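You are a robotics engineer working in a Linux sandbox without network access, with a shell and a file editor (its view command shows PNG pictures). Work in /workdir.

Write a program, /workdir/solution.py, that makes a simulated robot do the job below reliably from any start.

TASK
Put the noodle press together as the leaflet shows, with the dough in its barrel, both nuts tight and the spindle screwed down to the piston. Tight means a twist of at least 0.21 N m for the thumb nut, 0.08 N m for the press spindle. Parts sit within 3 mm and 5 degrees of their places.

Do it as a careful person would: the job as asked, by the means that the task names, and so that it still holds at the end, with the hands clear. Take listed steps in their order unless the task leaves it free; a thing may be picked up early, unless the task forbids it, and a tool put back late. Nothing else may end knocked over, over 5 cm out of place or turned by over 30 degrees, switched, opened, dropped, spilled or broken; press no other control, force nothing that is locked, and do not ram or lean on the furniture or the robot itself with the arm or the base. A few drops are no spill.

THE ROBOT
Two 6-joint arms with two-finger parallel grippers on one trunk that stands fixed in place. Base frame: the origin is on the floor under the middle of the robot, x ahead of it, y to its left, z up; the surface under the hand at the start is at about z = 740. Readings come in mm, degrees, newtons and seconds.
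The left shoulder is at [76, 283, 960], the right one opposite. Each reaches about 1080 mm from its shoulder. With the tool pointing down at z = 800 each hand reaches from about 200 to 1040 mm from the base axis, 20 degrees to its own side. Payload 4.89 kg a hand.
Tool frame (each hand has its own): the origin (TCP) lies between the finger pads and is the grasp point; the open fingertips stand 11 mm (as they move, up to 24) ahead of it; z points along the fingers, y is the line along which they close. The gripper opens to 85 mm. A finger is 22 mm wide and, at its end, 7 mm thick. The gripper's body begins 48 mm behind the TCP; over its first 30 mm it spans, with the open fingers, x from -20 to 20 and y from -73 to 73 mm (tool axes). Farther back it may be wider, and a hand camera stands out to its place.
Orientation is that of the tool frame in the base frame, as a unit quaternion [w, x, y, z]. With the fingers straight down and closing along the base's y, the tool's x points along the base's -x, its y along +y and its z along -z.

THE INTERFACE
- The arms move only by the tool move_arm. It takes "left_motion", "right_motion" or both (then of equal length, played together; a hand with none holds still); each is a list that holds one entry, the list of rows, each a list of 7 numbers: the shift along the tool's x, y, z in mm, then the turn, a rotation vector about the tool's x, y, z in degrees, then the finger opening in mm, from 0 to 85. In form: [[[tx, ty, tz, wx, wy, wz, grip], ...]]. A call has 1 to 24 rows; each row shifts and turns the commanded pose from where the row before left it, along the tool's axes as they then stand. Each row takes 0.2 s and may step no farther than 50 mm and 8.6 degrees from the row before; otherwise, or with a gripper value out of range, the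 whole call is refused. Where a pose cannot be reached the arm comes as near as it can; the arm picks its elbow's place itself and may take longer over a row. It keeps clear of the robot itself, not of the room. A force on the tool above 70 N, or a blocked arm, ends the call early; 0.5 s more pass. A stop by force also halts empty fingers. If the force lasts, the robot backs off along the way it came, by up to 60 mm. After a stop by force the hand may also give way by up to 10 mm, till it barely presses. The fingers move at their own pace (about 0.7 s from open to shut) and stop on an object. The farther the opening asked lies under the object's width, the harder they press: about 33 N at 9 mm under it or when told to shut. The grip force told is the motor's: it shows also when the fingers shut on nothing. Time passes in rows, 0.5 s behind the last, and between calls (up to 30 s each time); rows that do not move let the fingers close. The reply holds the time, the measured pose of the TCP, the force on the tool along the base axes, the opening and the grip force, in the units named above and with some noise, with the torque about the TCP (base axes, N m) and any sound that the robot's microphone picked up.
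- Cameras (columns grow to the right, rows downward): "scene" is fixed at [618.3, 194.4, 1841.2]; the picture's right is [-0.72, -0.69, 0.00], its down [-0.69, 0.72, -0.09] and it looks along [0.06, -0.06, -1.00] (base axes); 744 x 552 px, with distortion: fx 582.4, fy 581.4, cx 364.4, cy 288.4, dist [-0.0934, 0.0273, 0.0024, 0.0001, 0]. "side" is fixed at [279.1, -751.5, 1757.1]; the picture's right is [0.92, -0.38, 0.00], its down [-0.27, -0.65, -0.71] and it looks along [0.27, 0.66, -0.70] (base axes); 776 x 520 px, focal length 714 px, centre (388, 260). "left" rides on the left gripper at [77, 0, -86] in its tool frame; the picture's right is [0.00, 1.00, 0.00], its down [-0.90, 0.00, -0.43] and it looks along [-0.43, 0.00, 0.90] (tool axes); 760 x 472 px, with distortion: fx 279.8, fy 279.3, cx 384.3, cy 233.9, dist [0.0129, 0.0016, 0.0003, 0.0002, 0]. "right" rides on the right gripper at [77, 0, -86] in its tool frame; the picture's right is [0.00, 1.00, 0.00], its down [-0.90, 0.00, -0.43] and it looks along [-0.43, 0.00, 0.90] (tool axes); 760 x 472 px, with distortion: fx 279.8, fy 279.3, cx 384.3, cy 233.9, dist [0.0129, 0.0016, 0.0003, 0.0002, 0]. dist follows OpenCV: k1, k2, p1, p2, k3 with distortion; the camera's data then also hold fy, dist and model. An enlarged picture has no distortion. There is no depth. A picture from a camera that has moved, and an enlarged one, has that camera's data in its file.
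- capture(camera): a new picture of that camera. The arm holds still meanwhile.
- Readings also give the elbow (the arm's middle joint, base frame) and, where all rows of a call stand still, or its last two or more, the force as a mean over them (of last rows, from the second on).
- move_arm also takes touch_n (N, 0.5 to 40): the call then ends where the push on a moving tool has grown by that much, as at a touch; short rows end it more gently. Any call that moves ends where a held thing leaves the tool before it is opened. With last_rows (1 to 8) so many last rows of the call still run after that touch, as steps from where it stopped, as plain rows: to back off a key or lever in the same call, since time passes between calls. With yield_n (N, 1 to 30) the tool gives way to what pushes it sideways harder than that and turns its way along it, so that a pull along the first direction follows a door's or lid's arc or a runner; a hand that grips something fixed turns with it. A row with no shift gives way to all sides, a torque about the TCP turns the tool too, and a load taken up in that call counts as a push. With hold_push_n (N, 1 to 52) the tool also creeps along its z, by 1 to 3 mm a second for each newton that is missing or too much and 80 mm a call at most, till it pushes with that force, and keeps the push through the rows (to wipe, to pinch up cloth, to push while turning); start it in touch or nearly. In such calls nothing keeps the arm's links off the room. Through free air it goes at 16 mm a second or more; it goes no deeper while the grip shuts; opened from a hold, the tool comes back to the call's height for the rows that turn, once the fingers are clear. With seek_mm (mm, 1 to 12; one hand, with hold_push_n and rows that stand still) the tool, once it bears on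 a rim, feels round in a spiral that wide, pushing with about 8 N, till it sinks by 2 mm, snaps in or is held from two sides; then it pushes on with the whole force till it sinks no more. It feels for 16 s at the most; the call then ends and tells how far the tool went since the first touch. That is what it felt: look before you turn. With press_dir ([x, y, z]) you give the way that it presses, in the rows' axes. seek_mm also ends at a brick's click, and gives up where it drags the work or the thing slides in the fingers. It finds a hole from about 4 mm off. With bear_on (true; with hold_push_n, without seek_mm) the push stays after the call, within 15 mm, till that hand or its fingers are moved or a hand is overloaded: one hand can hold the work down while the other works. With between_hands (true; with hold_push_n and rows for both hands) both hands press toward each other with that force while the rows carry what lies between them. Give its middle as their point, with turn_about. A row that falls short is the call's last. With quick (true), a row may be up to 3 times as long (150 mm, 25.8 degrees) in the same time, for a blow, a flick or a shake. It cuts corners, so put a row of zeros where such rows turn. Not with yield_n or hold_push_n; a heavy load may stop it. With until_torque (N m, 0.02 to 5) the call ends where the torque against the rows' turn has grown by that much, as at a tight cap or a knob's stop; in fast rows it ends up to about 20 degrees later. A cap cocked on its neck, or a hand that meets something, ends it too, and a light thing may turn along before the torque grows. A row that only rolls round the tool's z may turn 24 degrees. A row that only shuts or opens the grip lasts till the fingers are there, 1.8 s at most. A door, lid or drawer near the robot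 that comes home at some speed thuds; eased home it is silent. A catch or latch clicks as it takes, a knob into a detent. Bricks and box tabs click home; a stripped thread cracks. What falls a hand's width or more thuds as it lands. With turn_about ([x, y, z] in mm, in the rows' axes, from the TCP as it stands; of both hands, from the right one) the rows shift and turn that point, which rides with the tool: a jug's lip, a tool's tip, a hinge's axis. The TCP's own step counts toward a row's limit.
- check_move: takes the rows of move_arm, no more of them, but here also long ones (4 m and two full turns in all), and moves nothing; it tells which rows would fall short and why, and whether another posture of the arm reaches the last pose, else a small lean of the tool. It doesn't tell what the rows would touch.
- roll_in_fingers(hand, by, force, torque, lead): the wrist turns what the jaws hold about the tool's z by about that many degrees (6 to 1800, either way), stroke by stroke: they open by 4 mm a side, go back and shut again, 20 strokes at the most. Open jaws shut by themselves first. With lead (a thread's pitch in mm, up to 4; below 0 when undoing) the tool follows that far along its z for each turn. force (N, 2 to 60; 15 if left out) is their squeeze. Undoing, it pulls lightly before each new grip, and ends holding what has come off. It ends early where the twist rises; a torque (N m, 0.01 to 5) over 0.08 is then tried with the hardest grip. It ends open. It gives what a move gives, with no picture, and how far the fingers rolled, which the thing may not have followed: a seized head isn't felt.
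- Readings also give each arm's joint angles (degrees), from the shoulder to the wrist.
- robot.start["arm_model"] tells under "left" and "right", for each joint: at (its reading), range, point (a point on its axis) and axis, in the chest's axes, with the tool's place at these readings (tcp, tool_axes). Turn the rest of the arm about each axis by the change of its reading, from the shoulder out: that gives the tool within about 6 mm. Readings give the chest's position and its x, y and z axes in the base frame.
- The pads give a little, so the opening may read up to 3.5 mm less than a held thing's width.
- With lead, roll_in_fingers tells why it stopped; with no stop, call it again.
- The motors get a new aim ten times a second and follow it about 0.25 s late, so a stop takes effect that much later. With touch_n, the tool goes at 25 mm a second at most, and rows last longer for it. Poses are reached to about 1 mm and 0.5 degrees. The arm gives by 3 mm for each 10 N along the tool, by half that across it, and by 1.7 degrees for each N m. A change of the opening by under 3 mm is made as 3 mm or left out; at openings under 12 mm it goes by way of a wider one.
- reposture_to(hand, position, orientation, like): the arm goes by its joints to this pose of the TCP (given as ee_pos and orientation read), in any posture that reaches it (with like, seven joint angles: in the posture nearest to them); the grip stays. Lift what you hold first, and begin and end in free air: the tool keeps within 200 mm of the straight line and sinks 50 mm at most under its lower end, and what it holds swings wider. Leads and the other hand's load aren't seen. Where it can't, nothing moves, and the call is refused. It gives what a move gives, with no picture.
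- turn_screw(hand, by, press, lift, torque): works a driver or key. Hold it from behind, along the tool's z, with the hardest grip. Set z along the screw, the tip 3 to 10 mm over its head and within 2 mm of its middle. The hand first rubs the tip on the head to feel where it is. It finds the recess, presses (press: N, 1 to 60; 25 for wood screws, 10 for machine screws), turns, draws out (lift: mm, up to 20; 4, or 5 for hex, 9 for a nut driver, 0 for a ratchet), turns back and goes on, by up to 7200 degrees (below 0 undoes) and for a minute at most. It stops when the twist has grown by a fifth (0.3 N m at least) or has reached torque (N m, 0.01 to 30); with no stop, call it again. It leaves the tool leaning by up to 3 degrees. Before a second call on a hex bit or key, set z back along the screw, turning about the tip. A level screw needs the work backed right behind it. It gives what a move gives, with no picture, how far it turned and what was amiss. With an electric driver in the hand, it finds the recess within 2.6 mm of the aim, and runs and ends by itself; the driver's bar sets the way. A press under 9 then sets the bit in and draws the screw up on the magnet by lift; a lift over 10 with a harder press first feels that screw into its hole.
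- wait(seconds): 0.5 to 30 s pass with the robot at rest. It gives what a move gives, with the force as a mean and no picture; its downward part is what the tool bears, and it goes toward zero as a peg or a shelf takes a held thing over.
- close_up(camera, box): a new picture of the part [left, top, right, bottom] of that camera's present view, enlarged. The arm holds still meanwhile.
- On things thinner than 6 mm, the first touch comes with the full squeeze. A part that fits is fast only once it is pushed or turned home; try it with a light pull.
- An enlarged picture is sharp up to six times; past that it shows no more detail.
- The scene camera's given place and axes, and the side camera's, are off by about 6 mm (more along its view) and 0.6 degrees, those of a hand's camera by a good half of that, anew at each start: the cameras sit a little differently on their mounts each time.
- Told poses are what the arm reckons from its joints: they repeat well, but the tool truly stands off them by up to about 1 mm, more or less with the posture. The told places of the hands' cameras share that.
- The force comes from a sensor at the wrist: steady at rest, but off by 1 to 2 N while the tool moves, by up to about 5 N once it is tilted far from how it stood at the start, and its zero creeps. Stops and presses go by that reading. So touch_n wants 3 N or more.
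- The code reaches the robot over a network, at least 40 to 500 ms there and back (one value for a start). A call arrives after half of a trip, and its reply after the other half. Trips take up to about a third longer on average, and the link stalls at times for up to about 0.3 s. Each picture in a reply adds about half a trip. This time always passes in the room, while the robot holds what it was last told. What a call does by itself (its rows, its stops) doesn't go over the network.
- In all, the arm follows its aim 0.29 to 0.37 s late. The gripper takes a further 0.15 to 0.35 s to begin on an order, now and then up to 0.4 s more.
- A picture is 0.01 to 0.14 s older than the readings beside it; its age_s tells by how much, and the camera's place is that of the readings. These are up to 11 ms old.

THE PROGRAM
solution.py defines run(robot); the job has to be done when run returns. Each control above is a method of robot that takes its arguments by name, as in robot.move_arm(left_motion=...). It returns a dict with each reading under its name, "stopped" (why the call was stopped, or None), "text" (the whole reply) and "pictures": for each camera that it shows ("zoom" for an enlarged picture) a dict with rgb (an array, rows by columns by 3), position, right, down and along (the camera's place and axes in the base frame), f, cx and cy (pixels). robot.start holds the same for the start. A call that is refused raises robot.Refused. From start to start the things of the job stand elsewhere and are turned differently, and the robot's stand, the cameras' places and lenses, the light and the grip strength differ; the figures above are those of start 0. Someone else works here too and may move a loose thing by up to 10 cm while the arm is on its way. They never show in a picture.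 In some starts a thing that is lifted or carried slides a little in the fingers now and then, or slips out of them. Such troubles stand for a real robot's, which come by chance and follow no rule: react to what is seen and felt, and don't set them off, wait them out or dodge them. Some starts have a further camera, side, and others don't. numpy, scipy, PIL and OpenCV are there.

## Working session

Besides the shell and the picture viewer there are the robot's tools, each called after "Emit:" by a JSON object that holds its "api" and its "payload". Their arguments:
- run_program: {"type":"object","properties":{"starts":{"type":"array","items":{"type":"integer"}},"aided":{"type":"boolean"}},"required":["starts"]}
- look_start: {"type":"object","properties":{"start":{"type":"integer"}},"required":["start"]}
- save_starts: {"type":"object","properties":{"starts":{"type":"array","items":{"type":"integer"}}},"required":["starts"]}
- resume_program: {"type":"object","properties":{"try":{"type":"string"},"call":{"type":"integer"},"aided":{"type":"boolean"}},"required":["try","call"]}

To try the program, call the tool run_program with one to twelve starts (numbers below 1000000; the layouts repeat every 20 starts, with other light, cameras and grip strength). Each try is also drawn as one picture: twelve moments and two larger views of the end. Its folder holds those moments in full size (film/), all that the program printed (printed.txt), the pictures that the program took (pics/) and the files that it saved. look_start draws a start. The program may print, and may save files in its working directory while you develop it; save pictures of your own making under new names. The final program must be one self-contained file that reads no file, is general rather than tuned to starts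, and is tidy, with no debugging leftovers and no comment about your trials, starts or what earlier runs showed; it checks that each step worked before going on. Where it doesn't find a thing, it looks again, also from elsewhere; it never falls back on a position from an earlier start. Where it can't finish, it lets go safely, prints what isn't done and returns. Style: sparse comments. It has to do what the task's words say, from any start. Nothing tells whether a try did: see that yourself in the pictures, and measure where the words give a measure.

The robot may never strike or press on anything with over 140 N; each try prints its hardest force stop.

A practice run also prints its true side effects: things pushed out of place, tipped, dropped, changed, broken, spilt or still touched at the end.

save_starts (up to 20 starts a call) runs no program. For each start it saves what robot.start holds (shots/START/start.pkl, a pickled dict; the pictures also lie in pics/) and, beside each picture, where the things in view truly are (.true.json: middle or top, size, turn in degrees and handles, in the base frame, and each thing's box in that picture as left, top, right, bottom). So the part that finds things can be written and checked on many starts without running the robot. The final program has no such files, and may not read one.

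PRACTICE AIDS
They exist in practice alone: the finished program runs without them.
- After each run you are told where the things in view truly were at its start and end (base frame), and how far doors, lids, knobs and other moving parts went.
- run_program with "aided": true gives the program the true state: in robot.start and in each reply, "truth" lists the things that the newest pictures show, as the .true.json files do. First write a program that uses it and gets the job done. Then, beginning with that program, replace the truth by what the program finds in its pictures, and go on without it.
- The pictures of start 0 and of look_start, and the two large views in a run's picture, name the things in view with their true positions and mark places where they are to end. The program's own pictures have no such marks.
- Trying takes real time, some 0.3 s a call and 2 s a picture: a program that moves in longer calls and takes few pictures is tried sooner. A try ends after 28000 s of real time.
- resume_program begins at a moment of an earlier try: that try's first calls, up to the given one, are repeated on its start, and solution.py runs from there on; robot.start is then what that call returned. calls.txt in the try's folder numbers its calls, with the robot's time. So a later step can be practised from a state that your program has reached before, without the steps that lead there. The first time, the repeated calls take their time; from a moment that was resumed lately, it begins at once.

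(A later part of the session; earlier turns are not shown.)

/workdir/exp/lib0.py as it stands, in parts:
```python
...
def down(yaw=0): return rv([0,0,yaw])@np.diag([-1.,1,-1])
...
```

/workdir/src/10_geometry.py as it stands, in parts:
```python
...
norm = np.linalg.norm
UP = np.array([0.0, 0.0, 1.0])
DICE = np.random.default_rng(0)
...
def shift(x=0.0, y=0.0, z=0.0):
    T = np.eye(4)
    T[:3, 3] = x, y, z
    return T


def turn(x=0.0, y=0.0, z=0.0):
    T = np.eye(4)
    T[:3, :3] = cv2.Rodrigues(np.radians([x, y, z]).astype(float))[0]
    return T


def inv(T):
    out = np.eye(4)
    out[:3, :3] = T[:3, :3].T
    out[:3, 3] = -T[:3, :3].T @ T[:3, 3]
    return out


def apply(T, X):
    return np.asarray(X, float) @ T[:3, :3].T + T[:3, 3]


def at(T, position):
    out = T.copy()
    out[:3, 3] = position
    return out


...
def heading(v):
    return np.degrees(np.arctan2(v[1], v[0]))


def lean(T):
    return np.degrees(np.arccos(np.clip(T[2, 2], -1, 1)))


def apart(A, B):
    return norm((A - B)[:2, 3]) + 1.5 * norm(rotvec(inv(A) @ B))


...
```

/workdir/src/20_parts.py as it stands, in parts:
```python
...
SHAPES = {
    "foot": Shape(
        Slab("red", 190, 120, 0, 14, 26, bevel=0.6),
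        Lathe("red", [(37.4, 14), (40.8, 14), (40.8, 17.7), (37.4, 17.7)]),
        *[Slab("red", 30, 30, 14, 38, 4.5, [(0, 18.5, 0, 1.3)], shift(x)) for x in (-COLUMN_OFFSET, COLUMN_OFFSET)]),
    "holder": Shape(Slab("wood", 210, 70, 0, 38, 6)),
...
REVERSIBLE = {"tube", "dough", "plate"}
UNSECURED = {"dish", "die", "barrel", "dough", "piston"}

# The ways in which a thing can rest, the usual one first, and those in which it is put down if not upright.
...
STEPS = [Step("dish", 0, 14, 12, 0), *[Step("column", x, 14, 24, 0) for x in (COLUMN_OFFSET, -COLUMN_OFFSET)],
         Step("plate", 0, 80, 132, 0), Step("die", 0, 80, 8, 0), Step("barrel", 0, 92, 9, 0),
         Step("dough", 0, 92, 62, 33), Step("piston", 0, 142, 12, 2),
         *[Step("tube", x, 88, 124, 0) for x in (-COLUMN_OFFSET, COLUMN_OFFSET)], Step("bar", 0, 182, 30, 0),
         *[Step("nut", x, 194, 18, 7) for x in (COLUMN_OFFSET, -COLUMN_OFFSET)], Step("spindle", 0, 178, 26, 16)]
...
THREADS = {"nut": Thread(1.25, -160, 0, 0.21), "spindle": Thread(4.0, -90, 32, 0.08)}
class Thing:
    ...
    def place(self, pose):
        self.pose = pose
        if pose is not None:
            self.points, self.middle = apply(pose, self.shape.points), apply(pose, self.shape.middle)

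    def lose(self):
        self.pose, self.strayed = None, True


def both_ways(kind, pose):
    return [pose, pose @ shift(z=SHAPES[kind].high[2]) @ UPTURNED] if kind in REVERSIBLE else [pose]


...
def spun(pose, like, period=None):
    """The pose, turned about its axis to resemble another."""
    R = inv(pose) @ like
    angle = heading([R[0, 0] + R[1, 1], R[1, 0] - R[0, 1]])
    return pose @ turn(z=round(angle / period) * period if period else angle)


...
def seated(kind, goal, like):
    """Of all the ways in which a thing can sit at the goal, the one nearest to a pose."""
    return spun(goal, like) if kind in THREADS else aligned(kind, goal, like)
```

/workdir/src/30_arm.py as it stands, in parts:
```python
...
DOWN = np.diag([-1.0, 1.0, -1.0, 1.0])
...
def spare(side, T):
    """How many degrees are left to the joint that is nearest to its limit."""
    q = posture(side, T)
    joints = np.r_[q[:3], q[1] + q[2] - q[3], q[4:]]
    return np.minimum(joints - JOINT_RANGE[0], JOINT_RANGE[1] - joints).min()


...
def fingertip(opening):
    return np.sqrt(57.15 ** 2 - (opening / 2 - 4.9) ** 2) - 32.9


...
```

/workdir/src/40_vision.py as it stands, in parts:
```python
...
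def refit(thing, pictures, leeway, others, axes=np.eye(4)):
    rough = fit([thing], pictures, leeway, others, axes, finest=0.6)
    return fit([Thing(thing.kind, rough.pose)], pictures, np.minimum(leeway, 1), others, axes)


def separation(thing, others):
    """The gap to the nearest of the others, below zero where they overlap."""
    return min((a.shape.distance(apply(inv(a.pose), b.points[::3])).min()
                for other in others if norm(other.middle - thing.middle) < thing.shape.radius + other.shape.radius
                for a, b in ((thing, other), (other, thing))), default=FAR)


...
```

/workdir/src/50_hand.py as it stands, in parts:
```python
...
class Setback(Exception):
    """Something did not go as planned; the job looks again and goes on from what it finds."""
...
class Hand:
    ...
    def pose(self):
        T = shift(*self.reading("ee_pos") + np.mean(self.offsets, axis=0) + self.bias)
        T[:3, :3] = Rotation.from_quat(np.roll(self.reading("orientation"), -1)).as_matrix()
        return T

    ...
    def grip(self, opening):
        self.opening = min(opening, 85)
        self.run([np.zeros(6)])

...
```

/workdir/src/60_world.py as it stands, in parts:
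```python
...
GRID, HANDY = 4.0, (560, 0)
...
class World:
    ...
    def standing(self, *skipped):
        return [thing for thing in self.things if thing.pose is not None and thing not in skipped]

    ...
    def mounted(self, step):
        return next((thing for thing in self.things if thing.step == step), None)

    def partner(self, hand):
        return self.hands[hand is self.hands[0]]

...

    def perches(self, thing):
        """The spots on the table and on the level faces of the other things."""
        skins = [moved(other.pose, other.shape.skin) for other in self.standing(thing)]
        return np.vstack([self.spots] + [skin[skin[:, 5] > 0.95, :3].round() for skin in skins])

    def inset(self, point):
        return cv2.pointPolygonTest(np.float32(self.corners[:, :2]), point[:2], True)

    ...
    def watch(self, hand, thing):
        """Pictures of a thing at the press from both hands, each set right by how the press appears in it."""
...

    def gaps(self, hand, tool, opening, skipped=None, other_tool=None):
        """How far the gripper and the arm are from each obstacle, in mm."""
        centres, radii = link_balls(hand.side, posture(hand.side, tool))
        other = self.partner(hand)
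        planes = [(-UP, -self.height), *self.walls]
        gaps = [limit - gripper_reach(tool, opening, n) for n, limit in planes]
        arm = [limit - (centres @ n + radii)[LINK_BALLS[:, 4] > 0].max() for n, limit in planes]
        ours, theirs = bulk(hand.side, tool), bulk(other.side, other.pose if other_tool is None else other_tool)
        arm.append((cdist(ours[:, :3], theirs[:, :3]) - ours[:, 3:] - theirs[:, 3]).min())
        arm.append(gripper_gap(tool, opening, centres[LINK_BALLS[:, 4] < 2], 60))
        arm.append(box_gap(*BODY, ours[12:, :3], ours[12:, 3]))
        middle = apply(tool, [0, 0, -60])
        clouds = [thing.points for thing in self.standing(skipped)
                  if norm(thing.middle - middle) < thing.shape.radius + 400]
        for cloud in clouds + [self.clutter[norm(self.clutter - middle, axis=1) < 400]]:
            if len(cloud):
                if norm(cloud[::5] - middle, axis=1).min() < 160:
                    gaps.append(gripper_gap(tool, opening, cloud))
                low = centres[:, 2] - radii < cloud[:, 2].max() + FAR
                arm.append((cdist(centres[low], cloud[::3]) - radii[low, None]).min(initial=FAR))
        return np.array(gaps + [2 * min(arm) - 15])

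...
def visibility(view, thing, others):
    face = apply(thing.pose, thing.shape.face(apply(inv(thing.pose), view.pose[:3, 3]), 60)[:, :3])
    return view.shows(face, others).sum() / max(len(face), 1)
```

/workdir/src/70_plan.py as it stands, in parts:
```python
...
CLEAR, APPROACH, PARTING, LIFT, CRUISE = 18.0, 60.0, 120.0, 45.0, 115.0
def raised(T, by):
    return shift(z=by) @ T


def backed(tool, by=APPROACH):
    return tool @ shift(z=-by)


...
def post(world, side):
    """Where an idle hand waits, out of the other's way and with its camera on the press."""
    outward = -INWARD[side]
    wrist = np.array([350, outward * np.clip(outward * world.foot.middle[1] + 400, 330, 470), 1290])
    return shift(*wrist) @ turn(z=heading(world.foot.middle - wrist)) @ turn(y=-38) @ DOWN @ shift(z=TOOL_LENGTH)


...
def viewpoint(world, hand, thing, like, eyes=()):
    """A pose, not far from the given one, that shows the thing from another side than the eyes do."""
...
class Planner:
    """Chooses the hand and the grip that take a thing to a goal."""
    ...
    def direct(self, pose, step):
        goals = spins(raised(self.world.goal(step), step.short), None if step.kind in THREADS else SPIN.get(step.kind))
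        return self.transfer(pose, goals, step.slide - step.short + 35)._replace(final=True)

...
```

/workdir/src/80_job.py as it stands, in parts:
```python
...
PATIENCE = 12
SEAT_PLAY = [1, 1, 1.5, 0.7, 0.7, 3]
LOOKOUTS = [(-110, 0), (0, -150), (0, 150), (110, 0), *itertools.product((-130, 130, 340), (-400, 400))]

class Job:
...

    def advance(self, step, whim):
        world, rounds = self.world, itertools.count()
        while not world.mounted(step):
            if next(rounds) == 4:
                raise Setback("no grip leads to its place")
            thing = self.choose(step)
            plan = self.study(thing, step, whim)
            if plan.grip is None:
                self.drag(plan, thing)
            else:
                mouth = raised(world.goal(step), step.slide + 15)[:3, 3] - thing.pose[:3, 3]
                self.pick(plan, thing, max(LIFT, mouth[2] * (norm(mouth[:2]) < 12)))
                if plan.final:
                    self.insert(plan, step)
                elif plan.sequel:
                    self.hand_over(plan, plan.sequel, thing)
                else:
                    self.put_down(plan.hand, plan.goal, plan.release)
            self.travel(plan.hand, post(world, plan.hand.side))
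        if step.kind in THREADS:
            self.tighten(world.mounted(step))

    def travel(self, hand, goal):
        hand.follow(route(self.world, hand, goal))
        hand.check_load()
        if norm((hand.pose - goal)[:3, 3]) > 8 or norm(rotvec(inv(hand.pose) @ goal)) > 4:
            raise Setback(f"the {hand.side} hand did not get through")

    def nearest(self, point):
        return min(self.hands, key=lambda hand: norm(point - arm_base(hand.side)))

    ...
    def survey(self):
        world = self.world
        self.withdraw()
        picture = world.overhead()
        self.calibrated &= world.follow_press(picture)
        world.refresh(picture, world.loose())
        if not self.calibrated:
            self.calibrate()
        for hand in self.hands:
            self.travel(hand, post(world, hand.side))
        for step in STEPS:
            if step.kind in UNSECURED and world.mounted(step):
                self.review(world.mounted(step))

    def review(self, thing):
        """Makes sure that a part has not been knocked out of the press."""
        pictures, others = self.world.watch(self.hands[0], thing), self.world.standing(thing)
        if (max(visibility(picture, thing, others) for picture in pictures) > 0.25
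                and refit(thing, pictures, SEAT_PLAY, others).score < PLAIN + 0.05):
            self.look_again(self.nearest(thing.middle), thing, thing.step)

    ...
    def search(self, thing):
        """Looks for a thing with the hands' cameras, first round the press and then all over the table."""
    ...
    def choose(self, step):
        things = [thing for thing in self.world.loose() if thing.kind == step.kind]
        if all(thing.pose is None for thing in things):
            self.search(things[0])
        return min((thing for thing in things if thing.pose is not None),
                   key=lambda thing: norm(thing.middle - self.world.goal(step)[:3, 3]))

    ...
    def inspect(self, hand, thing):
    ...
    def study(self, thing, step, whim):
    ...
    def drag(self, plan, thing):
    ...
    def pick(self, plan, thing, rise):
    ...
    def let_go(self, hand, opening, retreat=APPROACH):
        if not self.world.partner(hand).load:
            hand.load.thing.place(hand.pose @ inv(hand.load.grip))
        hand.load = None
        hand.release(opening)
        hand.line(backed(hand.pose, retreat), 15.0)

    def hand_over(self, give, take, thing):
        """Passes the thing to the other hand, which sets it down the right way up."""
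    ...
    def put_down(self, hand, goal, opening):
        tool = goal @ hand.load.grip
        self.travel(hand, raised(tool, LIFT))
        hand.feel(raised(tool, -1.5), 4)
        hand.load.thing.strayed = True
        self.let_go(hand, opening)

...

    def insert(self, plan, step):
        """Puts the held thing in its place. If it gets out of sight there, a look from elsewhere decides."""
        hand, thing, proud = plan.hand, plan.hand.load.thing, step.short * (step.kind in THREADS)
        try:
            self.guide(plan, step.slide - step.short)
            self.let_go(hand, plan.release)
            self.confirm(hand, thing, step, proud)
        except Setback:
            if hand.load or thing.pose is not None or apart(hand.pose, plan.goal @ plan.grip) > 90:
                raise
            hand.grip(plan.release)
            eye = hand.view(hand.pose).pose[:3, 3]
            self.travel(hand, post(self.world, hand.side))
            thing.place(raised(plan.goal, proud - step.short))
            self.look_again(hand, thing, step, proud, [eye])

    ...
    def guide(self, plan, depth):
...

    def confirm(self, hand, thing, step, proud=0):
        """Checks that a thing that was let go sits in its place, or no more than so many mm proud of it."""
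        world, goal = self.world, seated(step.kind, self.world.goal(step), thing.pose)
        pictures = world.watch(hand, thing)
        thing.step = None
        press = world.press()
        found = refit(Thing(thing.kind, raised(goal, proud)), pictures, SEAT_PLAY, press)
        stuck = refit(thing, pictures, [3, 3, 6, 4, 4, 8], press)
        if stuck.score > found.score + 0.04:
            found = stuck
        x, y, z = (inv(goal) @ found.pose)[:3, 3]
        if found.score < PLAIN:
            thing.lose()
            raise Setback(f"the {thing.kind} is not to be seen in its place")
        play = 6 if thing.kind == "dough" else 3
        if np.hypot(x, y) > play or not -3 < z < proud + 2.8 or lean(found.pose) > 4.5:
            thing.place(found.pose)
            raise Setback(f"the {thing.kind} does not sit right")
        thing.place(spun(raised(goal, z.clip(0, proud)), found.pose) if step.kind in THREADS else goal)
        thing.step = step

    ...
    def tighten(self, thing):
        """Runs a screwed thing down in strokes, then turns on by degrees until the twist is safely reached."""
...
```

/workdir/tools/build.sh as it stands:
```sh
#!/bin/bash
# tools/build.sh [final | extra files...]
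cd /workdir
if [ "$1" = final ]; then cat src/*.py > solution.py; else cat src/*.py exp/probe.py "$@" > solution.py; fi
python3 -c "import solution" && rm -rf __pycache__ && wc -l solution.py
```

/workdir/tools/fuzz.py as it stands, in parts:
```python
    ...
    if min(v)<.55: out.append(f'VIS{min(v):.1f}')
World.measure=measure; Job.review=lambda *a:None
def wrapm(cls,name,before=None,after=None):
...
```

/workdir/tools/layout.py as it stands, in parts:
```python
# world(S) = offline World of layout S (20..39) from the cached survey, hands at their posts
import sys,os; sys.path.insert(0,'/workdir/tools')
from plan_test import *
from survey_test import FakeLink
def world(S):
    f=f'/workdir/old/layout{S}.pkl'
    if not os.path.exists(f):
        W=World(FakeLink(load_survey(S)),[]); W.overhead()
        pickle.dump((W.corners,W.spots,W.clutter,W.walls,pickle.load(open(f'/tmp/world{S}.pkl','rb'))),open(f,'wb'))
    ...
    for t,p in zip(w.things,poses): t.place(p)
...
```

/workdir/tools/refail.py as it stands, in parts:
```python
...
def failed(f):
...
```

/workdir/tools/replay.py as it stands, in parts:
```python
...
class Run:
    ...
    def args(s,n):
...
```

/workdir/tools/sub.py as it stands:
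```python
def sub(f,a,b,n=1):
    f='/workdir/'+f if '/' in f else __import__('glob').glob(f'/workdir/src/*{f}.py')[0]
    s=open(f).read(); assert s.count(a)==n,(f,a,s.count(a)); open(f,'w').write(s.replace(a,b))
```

View /workdir/view/c.png

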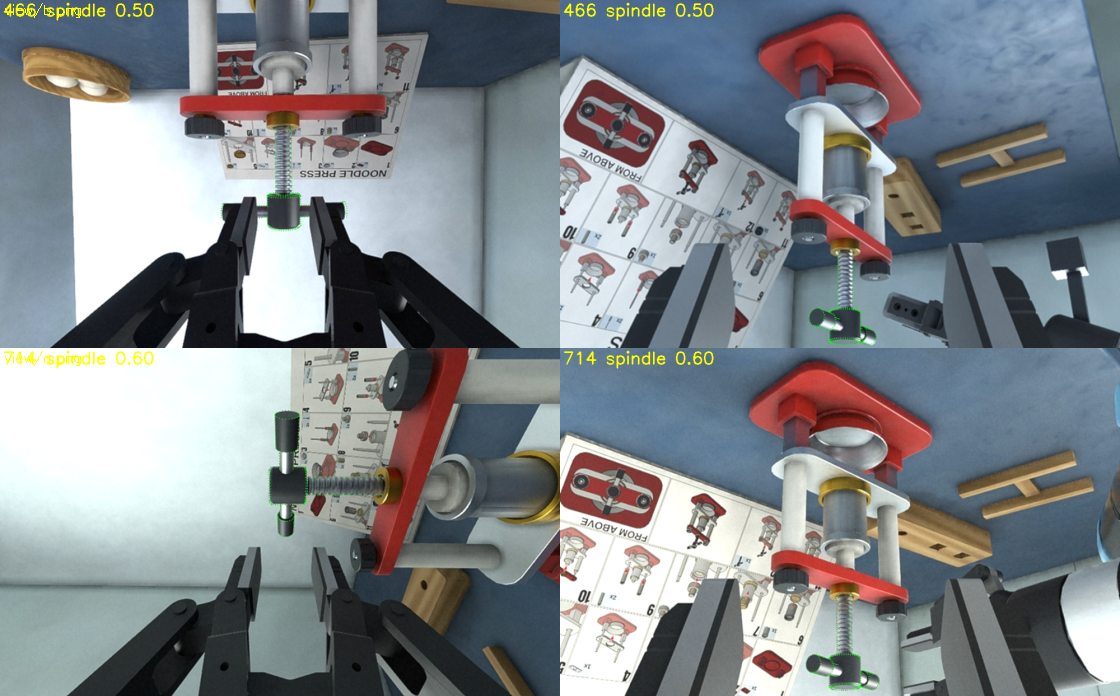

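```bash
cd /workdir && python3 - <<'EOF'
import sys,re; sys.path.insert(0,'tools')
from sub import sub
s=open('src/80_job.py').read()
def cut(s,name,new=''):
    m=re.search(r'    def %s\(.*?(?=\n    def |\n\ndef )'%name,s,re.S); assert m,name
    return s[:m.start()]+new+s[m.end()+(0 if new else 1):]
s=cut(s,'review'); s=cut(s,'look_again')
s=cut(s,'confirm','''    def confirm(self, hand, thing, step, proud=0):
        """Checks that a thing sits in its place. Where it does not seem to, views from other sides are added."""
        world, pictures, eyes = self.world, self.world.watch(hand, thing), []
        found = world.at_seat(thing, step, proud, pictures)
        with suppress(Setback):
            while len(eyes) < 2 and (found is None or not world.sits(found, step, proud)):
                self.travel(hand, viewpoint(world, hand, thing, at(DOWN, thing.middle + 100 * UP), eyes))
                pictures.append(world.watch(hand, thing)[0])
                eyes.append(pictures[-1].pose[:3, 3])
                found = world.at_seat(thing, step, proud, pictures[1:])
        thing.step = None
        if found is None:
            thing.lose()
            raise Setback(f"the {thing.kind} is not to be seen in its place")
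        thing.place(found)
        if not world.sits(found, step, proud):
            raise Setback(f"the {thing.kind} does not sit right")
        world.mount(thing, step)
''')
s=cut(s,'insert','''    def insert(self, plan, step):
        """Puts the held thing in its place. If it slips out close to there, it may have fallen right in."""
        hand, thing = plan.hand, plan.hand.load.thing
        try:
            self.guide(plan, step.slide - step.short)
            self.let_go(hand, plan.release)
        except Setback:
            if hand.load or apart(hand.pose, plan.goal @ plan.grip) > 90:
                raise
            hand.grip(plan.release)
            self.travel(hand, post(self.world, hand.side))
            thing.place(raised(plan.goal, unscrewed(step) - step.short))
        self.confirm(hand, thing, step, unscrewed(step))
''')
s=cut(s,'study','''    def study(self, hand, thing, step, whim):
        plan = Planner(self.world, thing, [hand], whim).direct(thing.pose, step)
        if plan.cost < 16:
            return plan
        self.rest(hand)
        return Planner(self.world, thing, self.hands, whim).plan(step)
''')
s=cut(s,'advance','''    def advance(self, step, whim):
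        world, rounds = self.world, itertools.count()
        while not world.mounted(step):
            if next(rounds) == 4:
                raise Setback("no grip leads to its place")
            thing = self.choose(step)
            hand = self.nearest(thing.middle)
            self.inspect(hand, thing)
            if world.sits(thing.pose, step, unscrewed(step)):
                self.confirm(hand, thing, step, unscrewed(step))
                self.rest(hand)
            else:
                self.carry_out(self.study(hand, thing, step, whim), thing, step)
        if step.kind in THREADS:
            self.tighten(world.mounted(step))

    def carry_out(self, plan, thing, step):
        if plan.grip is None:
            self.drag(plan, thing)
        else:
            mouth = raised(self.world.goal(step), step.slide + 15)[:3, 3] - thing.pose[:3, 3]
            self.pick(plan, thing, max(LIFT, mouth[2] * (norm(mouth[:2]) < 12)))
            if plan.final:
                self.insert(plan, step)
            elif plan.sequel:
                self.hand_over(plan, plan.sequel, thing)
            else:
                self.put_down(plan.hand, plan.goal, plan.release)
        self.rest(plan.hand)
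''')
s=s.replace('''        for step in STEPS:
            if step.kind in UNSECURED and world.mounted(step):
                self.review(world.mounted(step))
''','''        for part in world.exposed():
            hand = self.nearest(part.middle)
            self.confirm(hand, part, part.step)
            self.rest(hand)
''')
s=re.sub(r'self\.travel\(((?:\w+\.)?hand), post\((?:self\.)?world, \1\.side\)\)',r'self.rest(\1)',s)
s=s.replace('''    def nearest(self, point):''','''    def rest(self, hand):
        self.travel(hand, post(self.world, hand.side))

    def nearest(self, point):''')
s=s.replace('SEAT_PLAY = [1, 1, 1.5, 0.7, 0.7, 3]\n','')
open('src/80_job.py','w').write(s)
sub('parts','''UNSECURED = {"dish", "die", "barrel", "dough", "piston"}
''','''
# Parts that can be knocked out of the press, each with the part that keeps it in.
KEEPERS = {"dish": None, "die": "barrel", "barrel": "dough", "dough": "piston", "piston": "bar"}
''')
sub('parts','''def both_ways(kind, pose):''','''def unscrewed(step):
    """How far a part stands proud of its place before it is screwed down."""
    return step.short if step.kind in THREADS else 0


def both_ways(kind, pose):''')
sub('world','''    def partner(self, hand):''','''    def exposed(self):
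        kinds = {part.kind for part in self.press()}
        return [part for part in self.press() if part.kind in KEEPERS and KEEPERS[part.kind] not in kinds]

    def partner(self, hand):''')
sub('world','''    def perches(self, thing):''','''    def sits(self, pose, step, proud):
        """Whether a part at this pose is in the step's place, or no more than so many mm proud of it."""
        goal, play = seated(step.kind, self.goal(step), pose), 6 if step.kind == "dough" else 3
        x, y, z = apply(pose - goal, SHAPES[step.kind].middle)
        return np.hypot(x, y) < play and -play < z < proud + play and lean(inv(goal) @ pose) < 1.5 * play

    def mount(self, thing, step):
        goal = self.goal(step)
        if step.kind in THREADS:
            goal = spun(shift(z=np.clip((thing.pose - goal)[2, 3], 0, step.short)) @ goal, thing.pose)
        thing.place(goal)
        thing.step = step

    def perches(self, thing):''')
sub('world','''    def gaps(self, hand, tool''','''    def at_seat(self, thing, step, proud, pictures):
        """The pose in which a part appears in its place or stuck near it, or None if it is not seen there."""
        press = [part for part in self.press() if part is not thing]
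        home = Thing(thing.kind, shift(z=proud) @ seated(thing.kind, self.goal(step), thing.pose))
        found = refit(home, pictures, [1, 1, 1.5, 0.7, 0.7, 3], press)
        stuck = refit(thing, pictures, [3, 3, 6, 4, 4, 8], press)
        if stuck.score > found.score + 0.04 and separation(Thing(thing.kind, stuck.pose), press) > -4:
            found = stuck
        in_sight = max(visibility(picture, Thing(thing.kind, found.pose), press) for picture in pictures) > 0.15
        # A bare column looks much like a tube.
        return found.pose if in_sight and found.score > (0.55 if thing.kind == "tube" else 0.45) else None

    def gaps(self, hand, tool''')
EOF
sed -i 's/; Job.review=lambda \*a:None//' tools/fuzz.py; tools/build.sh && grep -n "post(" src/80_job.py && python3 - <<'EOF'
import pickle,numpy as np
R=pickle.load(open('/tmp/ss1.pkl','rb'))+pickle.load(open('/tmp/ss2.pkl','rb'))
for k in dict.fromkeys(r['kind'] for r in R):
    print(k,np.sort([max(r['vis']) for r in R if r['kind']==k])[:4].round(2), np.sort([min(r['vis']) for r in R if r['kind']==k])[[0,-2,-1]].round(2))
EOF
sed -n 60,130p tools/fuzz.py | cut -c1-200
```

```text
2010 solution.py
74:        self.travel(hand, post(self.world, hand.side))
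dish [0.52 0.52 0.52 0.52] [0.04 0.97 1.  ]
column [0.83 0.93 0.97 0.97] [0.77 0.86 0.86]
plate [0.87 0.88 0.9  0.9 ] [0.7  0.8  0.82]
die [0.41 0.41 0.43 0.43] [0.32 1.   1.  ]
barrel [0.65 0.65 0.67 0.82] [0.61 0.97 0.97]
dough [0.02 0.55 0.58 0.6 ] [0.  0.1 0.1]
piston [0.56 0.59 0.81 0.94] [0.54 0.81 0.81]
tube [0.86 0.88 0.9  0.91] [0.73 0.95 0.96]
bar [0.98 0.98 0.98 1.  ] [0.96 1.   1.  ]
nut [0.98 0.98 0.98 0.98] [0.9 1.  1. ]
spindle [0.97 0.97 0.97 0.97] [0.73 0.98 0.98]
        else:
            spot=t.middle+rng.uniform()*(w.foot.middle-t.middle)+rng.normal(0,70,3); A=ATTITUDES[t.kind]
            A=A[0] if t.kind=='dish' else A[0] if t.kind=='spindle' else A[rng.integers(len(A))]
            g=Thing(t.kind,resting(t.kind,turn(z=a)@A,[*spot[:2],740]))
        if separation(g,w.standing(t))>(8 if mode=='moved' else 0) and tree.query(g.points[:,:2])[0].min()>10 and cv2.pointPolygonTest(np.float32(w.corners[:,:2]),g.middle[:2],True)>20:
            return t.place(g.pose)
def trial(mode,seed):
    global R,out
    S=20+seed%20; rng=np.random.default_rng(seed); R=Mock(); j=Job(R); w=j.world; L=layout.world(S); out=[]; t0=time.time()
    w.corners,w.spots,w.clutter,w.walls=L.corners,L.spots,L.clutter,L.walls
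    for t,u in zip(w.things,L.things): t.place(u.pose)
    for t in w.things:
        if t.kind=='bar' and lean(t.pose)>120: t.place(resting('bar',turn(z=heading(t.pose[:,0])),[*t.middle[:2],756]))
    line=[]
    for step in STEPS:
        out=[]; t=j.choose(step); buf=io.StringIO()
        if mode!='plain': disturb(w,t,mode,rng)
        state=dict(S=S,poses=[u.pose for u in w.things],steps=[u.step and tuple(u.step) for u in w.things],k=w.things.index(t),step=tuple(step)); l=lean(t.pose); t1=time.time()
        with contextlib.redirect_stdout(buf):
            ok=False
            for n in range(2):
                try:
                    if n or not j.calibrated: j.survey()
                    j.advance(step,whim=n); ok=True; break
                except Setback as e: print(e, traceback.extract_tb(e.__traceback__)[-3].name)
        if not ok or buf.getvalue() or len(out)>1:
            line.append(f"\n   {'ok' if ok else 'FAIL'} {STEPS.index(step)} {step.kind}({l:.0f}) {' '.join(dict.fromkeys(out))} {set(buf.getvalue().splitlines()) or ''} {time.time()-t1:.0f}s")
        if not ok:
            pickle.dump(state,open(f'/tmp/fail_{mode}_{seed}_{STEPS.index(step)}.pkl','wb'))
            for h in j.hands: h.load=None; R.T[h.side]=post(w,h.side)
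            w.link.call('wait',seconds=1)
            if not w.mounted(step): t.step=step; t.place(w.goal(step))
    print(mode,seed,f'{time.time()-t0:.0f}s',*line,flush=True)
if __name__=='__main__':
    for seed in range(int(sys.argv[2]),int(sys.argv[3])): trial(sys.argv[1],seed)
```

```bash
cd /workdir && cat > tools/seat_test.py <<'EOF'
import sys; sys.path.insert(0,'/workdir/tools')
from replay import *
good=0
for name in sys.argv[1:]:
    R=Run(name); prev=None
    for n in sorted(R.fits):
        f=R.fits[n]
        if f['who'] in('confirm>refit','review>refit','at_seat>refit') and prev in('confirm>watch','review>watch'):
            th,ps,lee,ot,_,_=R.args(n); t=th[0]; w=World(None,[]); w.things=ot; w.foot=ot[0]
            for o in ot[1:]: o.step=True
            step=min([s for s in STEPS if s.kind==t.kind],key=lambda s:norm((w.goal(s)-t.pose)[:3,3])); proud=round((t.pose-w.goal(step))[2,3])
            p=w.at_seat(t,step,proud,ps); ok=p is not None and w.sits(p,step,proud); good+=ok
            if not ok: print(name,n,t.kind,'absent' if p is None else apply(p-t.pose,t.shape.middle).round(1))
        prev=f['who']
print(good,'ok')
EOF
A=$(ls -d runs/02[1-4]_start* runs/027_start* runs/030_start* | xargs -n1 basename); export OMP_NUM_THREADS=1; python3 tools/seat_test.py $(echo "$A" | awk 'NR%2') > /tmp/o1 2>&1 & python3 tools/seat_test.py $(echo "$A" | awk 'NR%2==0') 2>&1 | tail -20; wait; tail -20 /tmp/o1; python3 tools/fuzz.py plain 100 102; cat tools/refail.py | cut -c1-200
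```

```text
024_start56 58 dish absent
024_start56 740 dough absent
024_start66 127 column absent
024_start66 579 die absent
030_start119 274 dough absent
030_start119 334 dough absent
213 ok
024_start54 60 dish absent
024_start54 275 barrel absent
024_start54 405 barrel [ 1.1 -0.3 -5.1]
024_start54 436 barrel [ 0.9  0.  -5.2]
024_start54 467 barrel [ 1.1 -0.5 -5.3]
024_start54 498 barrel [ 1.   0.8 -5.4]
024_start54 529 barrel [ 0.2 -0.2 -5.2]
024_start54 560 barrel [-0.  -0.7 -5. ]
024_start54 591 barrel [ 0.1  0.3 -5. ]
024_start54 634 barrel absent
024_start54 640 barrel absent
024_start59 300 dough absent
030_start114 313 tube absent
205 ok
plain 100 33s
plain 101 31s
import sys; sys.path.insert(0,'/workdir/tools')
from layout import *
def failed(f):
    d=pickle.load(open(f,'rb')); w=world(d['S'])
    for t,p,s in zip(w.things,d['poses'],d['steps']): t.place(p); t.step=s and Step(*s)
    return w,w.things[d['k']],Step(*d['step'])
if __name__=='__main__':
    for f in sys.argv[1:]:
        w,t,s=failed(f); print(f[10:],t.kind,round(lean(t.pose)),chain(w,t,s),flush=True)
```

```bash
cd /workdir && ls /tmp/fail_moved_120* && OMP_NUM_THREADS=1 python3 - <<'EOF'
import sys; sys.path.insert(0,'tools')
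from refail import *
np.set_printoptions(precision=1,suppress=True)
w,t,s=failed('/tmp/fail_moved_120_10.pkl')
print(t.middle,heading(t.pose[:,0]),w.inset(t.middle),w.corners[:,:2].ravel(),[(o.kind,o.middle,round(separation(t,[o]),1)) for o in w.standing(t) if norm(o.middle-t.middle)<250], cdist(t.points[::5,:2],w.clutter[:,:2]).min())
P=Planner(w,t,w.hands)
crest = t.points[t.points[:, 2] > t.points[:, 2].max() - 1]; top=min(crest, key=lambda point: norm(point - t.middle))
h=w.hands[0]; print(h.side)
for slant in (0,30,45):
  for yaw in range(0,360,60):
    T=shift(*top) @ turn(y=-slant) @ turn(z=yaw) @ backed(DOWN, fingertip(0) + slant / 6)
    print(slant,yaw,round(spare(h.side,T)),w.gaps(h,T,0,t))
EOF
```

```text
/tmp/fail_moved_120_10.pkl
[753.9 602.7 751. ] 6.547116735098303 105.72739213476008 [ 411.8 -493.3  410.3  708.  1108.   708.9 1109.5 -492.4] [('holder', array([733.7, 386.9, 759. ]), 30.0)] 238.95667013581357
left
0 0 50 [ 21.2 296.8  54.   30.  -54.2]
0 60 50 [ 21.2 289.3  56.7  30.  -54.2]
0 120 50 [ 21.2 289.3  56.7  30.  -54.2]
0 180 10 [ 21.2 251.8  54.   30.  -54.2]
0 240 20 [ 21.2 289.3  21.7  30.  -54.2]
0 300 50 [ 21.2 289.3  21.6  30.  -54.2]
30 0 45 [ 20.1 346.8  53.9  30.  -34.5]
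30 60 45 [ 19.6 336.5  56.6  30.  -34.5]
30 120 45 [ 19.6 336.4  56.6  30.  -34.5]
30 180 12 [ 20.1 319.   53.9  30.  -34.5]
30 240 18 [ 19.6 336.5  21.6  30.  -34.5]
30 300 45 [ 19.6 336.4  21.6  30.  -34.5]
45 0 38 [ 18.8 351.4  53.9  30.  -31.4]
45 60 38 [ 18.1 350.7  56.5  30.  -31.4]
45 120 38 [ 18.1 350.7  56.5  30.  -31.4]
45 180 10 [ 18.8 351.4  53.9  30.  -31.4]
45 240 20 [ 18.1 350.7  21.6  30.  -31.4]
45 300 38 [ 18.1 350.7  21.5  30.  -31.4]
```

```bash
cd /workdir && python3 - <<'EOF'
import sys; sys.path.insert(0,'tools')
from sub import sub
sub('plan','''        tools = [shift(*top) @ turn(y=-slant) @ turn(z=yaw) @ backed(DOWN, fingertip(0) + slant / 6)
                 for slant in (0, 30) for yaw in range(0, 360, 30)]''','''        tools = [shift(*top) @ turn(*slant) @ turn(z=yaw) @ backed(DOWN, fingertip(0) + norm(slant) / 6)
                 for slant in ((0, 0), (0, -30), (30, 0)) for yaw in range(0, 360, 30)]''')
EOF
OMP_NUM_THREADS=1 python3 tools/refail.py /tmp/fail_moved_120_10.pkl | cut -c1-200
cat > exp/drags.py <<'EOF'


# ---- practice only: drag a few things
def run(robot):
    j = Job(robot); j.survey()
    for kind in ("bar", "spindle", "nut", "plate", "die", "piston"):
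        try:
            t = j.choose(next(s for s in STEPS if s.kind == kind)); hand = j.nearest(t.middle)
            j.inspect(hand, t); j.rest(hand); a = t.middle
            p = Planner(j.world, t, j.hands).drag(); j.drag(p, t); b = t.middle; j.rest(p.hand); j.inspect(hand, t); j.rest(hand)
            print(kind, "tool", p.tool[:3, 2].round(1), "meant", (b - a).round(), "got", (t.middle - a).round(), "lean", round(lean(t.pose)))
        except Setback as e:
            print(kind, e); j.survey()
EOF
tools/build.sh exp/drags.py
```

```text
moved_120_10.pkl bar 0 DRAG <l c11 t45/45 w32/50 g[-14.   0.  27.]> 3s
2023 solution.py
```

Emit:
{"api": "run_program", "payload": {"starts": [128,120], "aided": true}}

```text
start 128: the program ran to its end; ended at 446 s after 178 calls; force stops 0; side effects: none; picture: runs/031_start128/film.png
truly, at the start (base frame, mm): steel dish middle [549.0, 181.0, 755.0], turned 65.0 degrees; column middle [753.0, 494.0, 847.0], turned -87.0 degrees; spacer tube middle [901.0, -121.0, 787.0], turned -113.0 degrees; column middle [756.0, 439.0, 847.0], turned -87.0 degrees; spacer tube middle [863.0, -168.0, 787.0], turned -99.0 degrees; cradle plate middle [566.0, 439.0, 760.0], turned -81.0 degrees; bridge bar middle [815.0, 594.0, 751.0], turned 13.0 degrees; brass die middle [717.0, -79.0, 750.0], turned 32.0 degrees; barrel middle [835.0, 52.0, 771.0], turned -39.0 degrees; dough roll middle [704.0, -186.0, 769.0], turned -68.0 degrees; piston middle [575.0, 61.0, 758.0], turned -51.0 degrees; thumb nut middle [534.0, -207.0, 748.0], turned -103.0 degrees; thumb nut middle [680.0, 3.0, 748.0], turned 85.0 degrees; press spindle middle [877.0, 305.0, 754.0], turned -22.0 degrees; plate rest middle [609.0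, 445.0, 748.0], turned -81.0 degrees; saucer middle [704.0, -186.0, 746.0], turned -68.0 degrees
truly, at the end (base frame, mm): steel dish middle [549.0, 181.0, 755.0], turned 65.0 degrees; column middle [753.0, 494.0, 847.0], turned -87.0 degrees; spacer tube middle [901.0, -121.0, 787.0], turned -113.0 degrees; column middle [756.0, 439.0, 847.0], turned -87.0 degrees; spacer tube middle [863.0, -168.0, 787.0], turned -99.0 degrees; cradle plate middle [566.0, 439.0, 760.0], turned -81.0 degrees; bridge bar middle [744.0, 613.0, 751.0], turned 13.0 degrees; brass die middle [721.0, -81.0, 751.0], turned 39.0 degrees; barrel middle [835.0, 52.0, 771.0], turned -39.0 degrees; dough roll middle [704.0, -186.0, 769.0], turned -68.0 degrees; piston middle [523.0, 8.0, 758.0], turned -51.0 degrees; thumb nut middle [534.0, -207.0, 748.0], turned -103.0 degrees; thumb nut middle [617.0, -34.0, 748.0], turned 85.0 degrees; press spindle middle [877.0, 304.0, 754.0], turned -111.0 degrees; plate rest middle [609.0, 445.0, 748.0], turned -81.0 degrees; saucer middle [704.0, -186.0, 746.0], turned -68.0 degrees
bar tool [ 0.  0. -1.] meant [-72.  19.   0.] got [-71.  19.   1.] lean 0
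spindle the spindle is not where it was
nut tool [ 0.  0. -1.] meant [-65. -38.   0.] got [-62. -37.  -1.] lean 0
plate tool [ 0.  0. -1.] meant [ 19. -72.   0.] got [0. 0. 0.] lean 0
die the die is not where it was
piston tool [ 0.  0. -1.] meant [-53. -53.   0.] got [-52. -52.  -0.] lean 0

start 120: the program ran to its end; ended at 355 s after 176 calls; force stops 0; side effects: none; picture: runs/031_start120/film.png
truly, at the start (base frame, mm): steel dish middle [797.0, 95.0, 755.0], turned 168.0 degrees; column middle [746.0, 456.0, 847.0], turned -100.0 degrees; spacer tube middle [848.0, -121.0, 787.0], turned -63.0 degrees; column middle [736.0, 401.0, 847.0], turned -100.0 degrees; spacer tube middle [632.0, -126.0, 787.0], turned -78.0 degrees; cradle plate middle [509.0, 416.0, 760.0], turned -119.0 degrees; bridge bar middle [683.0, 539.0, 751.0], turned 7.0 degrees; brass die middle [713.0, -89.0, 750.0], turned -158.0 degrees; barrel middle [488.0, -30.0, 771.0], turned 128.0 degrees; dough roll middle [655.0, -276.0, 769.0], turned -123.0 degrees; piston middle [794.0, -41.0, 758.0], turned 38.0 degrees; thumb nut middle [590.0, -69.0, 748.0], turned -113.0 degrees; thumb nut middle [485.0, -211.0, 748.0], turned 57.0 degrees; press spindle middle [813.0, 272.0, 754.0], turned -172.0 degrees; plate rest middle [546.0, 395.0, 748.0], turned -119.0 degrees; column holder middle [734.0, 387.0, 759.0], turned -100.0 degrees
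truly, at the end (base frame, mm): steel dish middle [797.0, 95.0, 755.0], turned 168.0 degrees; column middle [746.0, 456.0, 847.0], turned -100.0 degrees; spacer tube middle [848.0, -121.0, 787.0], turned -63.0 degrees; column middle [736.0, 401.0, 847.0], turned -100.0 degrees; spacer tube middle [632.0, -126.0, 787.0], turned -78.0 degrees; cradle plate middle [510.0, 409.0, 760.0], turned -121.0 degrees; bridge bar middle [619.0, 577.0, 751.0], turned 6.0 degrees; brass die middle [712.0, -83.0, 751.0], turned -173.0 degrees; barrel middle [488.0, -30.0, 771.0], turned 128.0 degrees; dough roll middle [655.0, -276.0, 769.0], turned -123.0 degrees; piston middle [811.0, -24.0, 758.0], turned 38.0 degrees; thumb nut middle [583.0, -45.0, 748.0], turned -113.0 degrees; thumb nut middle [485.0, -211.0, 748.0], turned 57.0 degrees; press spindle middle [818.0, 217.0, 754.0], turned 105.0 degrees; plate rest middle [547.0, 387.0, 748.0], turned -121.0 degrees; saucer middle [655.0, -276.0, 746.0], turned -123.0 degrees
bar tool [ 0.5  0.  -0.9] meant [-65.  38.   0.] got [-64.  38.   0.] lean 0
spindle the spindle is not where it was
nut tool [ 0.  0. -1.] meant [-6. 24.  0.] got [-7. 24.  0.] lean 0
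plate the plate is not where it was
die tool [ 0.  0. -1.] meant [-12.  22.   0.] got [-1.  6.  0.] lean 0
piston tool [ 0.  0. -1.] meant [18. 18.  0.] got [17. 16.  0.] lean 0
```

```bash
cd /workdir; for s in 128 120; do grep "drag>feel\|hold_push" runs/031_start$s/log.txt | sed 's/{.*}//; s/(left hand)//; s/(right hand)//' | cut -c1-190; done
```

```text
[45 t105]    mv l drag>feel>line 13  [806.8, 593.3, 785.9] F [0.0, 0.0, 0.4] Mz 0.01 w 0.0 32.7 STOP stopped in row 13 : the force on the tool changed by as much as was asked; the commanded 
[46 t110]    mv l <module>>drag>line 19  [735.4, 612.2, 785.7] F [2.9, -0.7, 6.3] Mz -0.03 w 0.0 32.9 
[65 t165]    mv l drag>feel>line 13  [857.9, 312.3, 791.9] F [0.3, -0.2, 1.3] Mz 0.01 w 0.0 34.7 STOP stopped in row 13 : the force on the tool changed by as much as was asked; the commanded
[66 t170]    mv l <module>>drag>line 19  [858.8, 240.3, 763.9] F [0.2, 5.1, 8.2] Mz -0.05 w 0.0 34.5 
[96 t244]    mv r drag>feel>line 14  [684.2, 5.9, 781.1] F [0.4, -0.8, 1.3] Mz 0.01 w 0.0 33.3 STOP stopped in row 14 : the force on the tool changed by as much as was asked; the commanded p
[97 t248]    mv r <module>>drag>line 19  [620.3, -32.1, 781.1] F [1.7, 0.7, 6.4] Mz -0.02 w 0.0 33.3 
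[116 t292]    mv l drag>feel>line 13  [544.9, 441.6, 787.9] F [0.1, 0.3, 0.4] Mz 0.0 w 0.0 34.5 STOP stopped in row 13 : the force on the tool changed by as much as was asked; the commanded 
[117 t296]    mv l <module>>drag>line 19  [563.8, 369.9, 786.1] F [-0.1, 2.1, 3.7] Mz -0.02 w 0.0 34.6 
[136 t346]    mv r drag>feel>line 14  [738.9, -71.0, 785.2] F [-0.2, 0.8, 1.7] Mz -0.01 w 0.0 33.5 STOP stopped in row 14 : the force on the tool changed by as much as was asked; the command
[137 t350]    mv r <module>>drag>line 13  [751.7, -22.9, 768.2] F [0.7, -1.2, 0.7] Mz -0.01 w 0.0 34.2 
[168 t420]    mv r drag>feel>line 14  [572.7, 60.1, 800.3] F [0.4, -0.5, 1.0] Mz -0.02 w 0.0 22.7 STOP stopped in row 14 : the force on the tool changed by as much as was asked; the commande
[169 t424]    mv r <module>>drag>line 19  [520.5, 7.8, 800.1] F [1.3, 1.1, 6.3] Mz -0.01 w 0.0 33.1 
[45 t84]    mv l drag>feel>line 14  [675.0, 547.2, 784.7] F [0.4, -0.1, 0.9] Mz 0.0 w 0.0 23.4 STOP stopped in row 14 : the force on the tool changed by as much as was asked; the commanded p
[46 t88]    mv l <module>>drag>line 19  [608.6, 585.1, 784.7] F [2.6, -1.7, 7.2] Mz 0.0 w 0.0 23.5 
[65 t138]    mv l drag>feel>line 13  [833.2, 276.8, 785.7] F [0.1, 0.3, 0.3] Mz 0.02 w 0.0 20.5 
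[95 t199]    mv r drag>feel>line 14  [594.8, -68.2, 780.8] F [-1.1, 0.0, 1.1] Mz 0.0 w 0.0 19.5 STOP stopped in row 14 : the force on the tool changed by as much as was asked; the commanded 
[96 t201]    mv r <module>>drag>line 7  [588.3, -44.1, 780.8] F [0.1, -1.9, 6.1] Mz 0.0 w 0.0 19.3 
[115 t236]    mv l drag>feel>line 14  [527.8, 426.3, 787.8] F [-0.2, 0.6, 0.4] Mz 0.02 w 0.0 23.6 STOP stopped in row 14 : the force on the tool changed by as much as was asked; the commande
[116 t241]    mv l <module>>drag>line 19  [547.6, 354.8, 774.0] F [-2.7, 5.9, 8.3] Mz -0.05 w 0.0 23.7 
[146 t290]    mv r drag>feel>line 13  [689.8, -90.4, 784.8] F [-1.3, -0.6, 2.0] Mz 0.02 w 0.0 19.5 STOP stopped in row 13 : the force on the tool changed by as much as was asked; the command
[147 t292]    mv r <module>>drag>line 7  [677.3, -69.1, 780.1] F [-0.6, -1.3, 1.8] Mz -0.01 w 0.0 20.4 
[166 t332]    mv r drag>feel>line 14  [791.6, -40.6, 799.7] F [-0.3, -0.2, 1.5] Mz 0.01 w 0.0 19.1 STOP stopped in row 14 : the force on the tool changed by as much as was asked; the command
[167 t334]    mv r <module>>drag>line 7  [809.0, -24.0, 799.6] F [-2.5, -1.8, 8.2] Mz 0.0 w 0.0 19.5 
```

```bash
cd /workdir && python3 - <<'EOF'
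import sys; sys.path.insert(0,'tools')
from sub import sub
sub('plan','''            return nearness + norm((thing.middle + way)[:2] - HANDY) / 2000 + self.whim * DICE.random() / 50''','''            return nearness + (norm((thing.middle + way)[:2] - HANDY) / 1000) ** 2 + self.whim * DICE.random() / 50''')
EOF
OMP_NUM_THREADS=1 python3 tools/refail.py /tmp/fail_moved_120_10.pkl | cut -c1-200; tools/build.sh
```

```text
moved_120_10.pkl bar 0 DRAG <l c7 t0/0 w32/50 g[ 0.  0. 25.]> 3s
2010 solution.py
```

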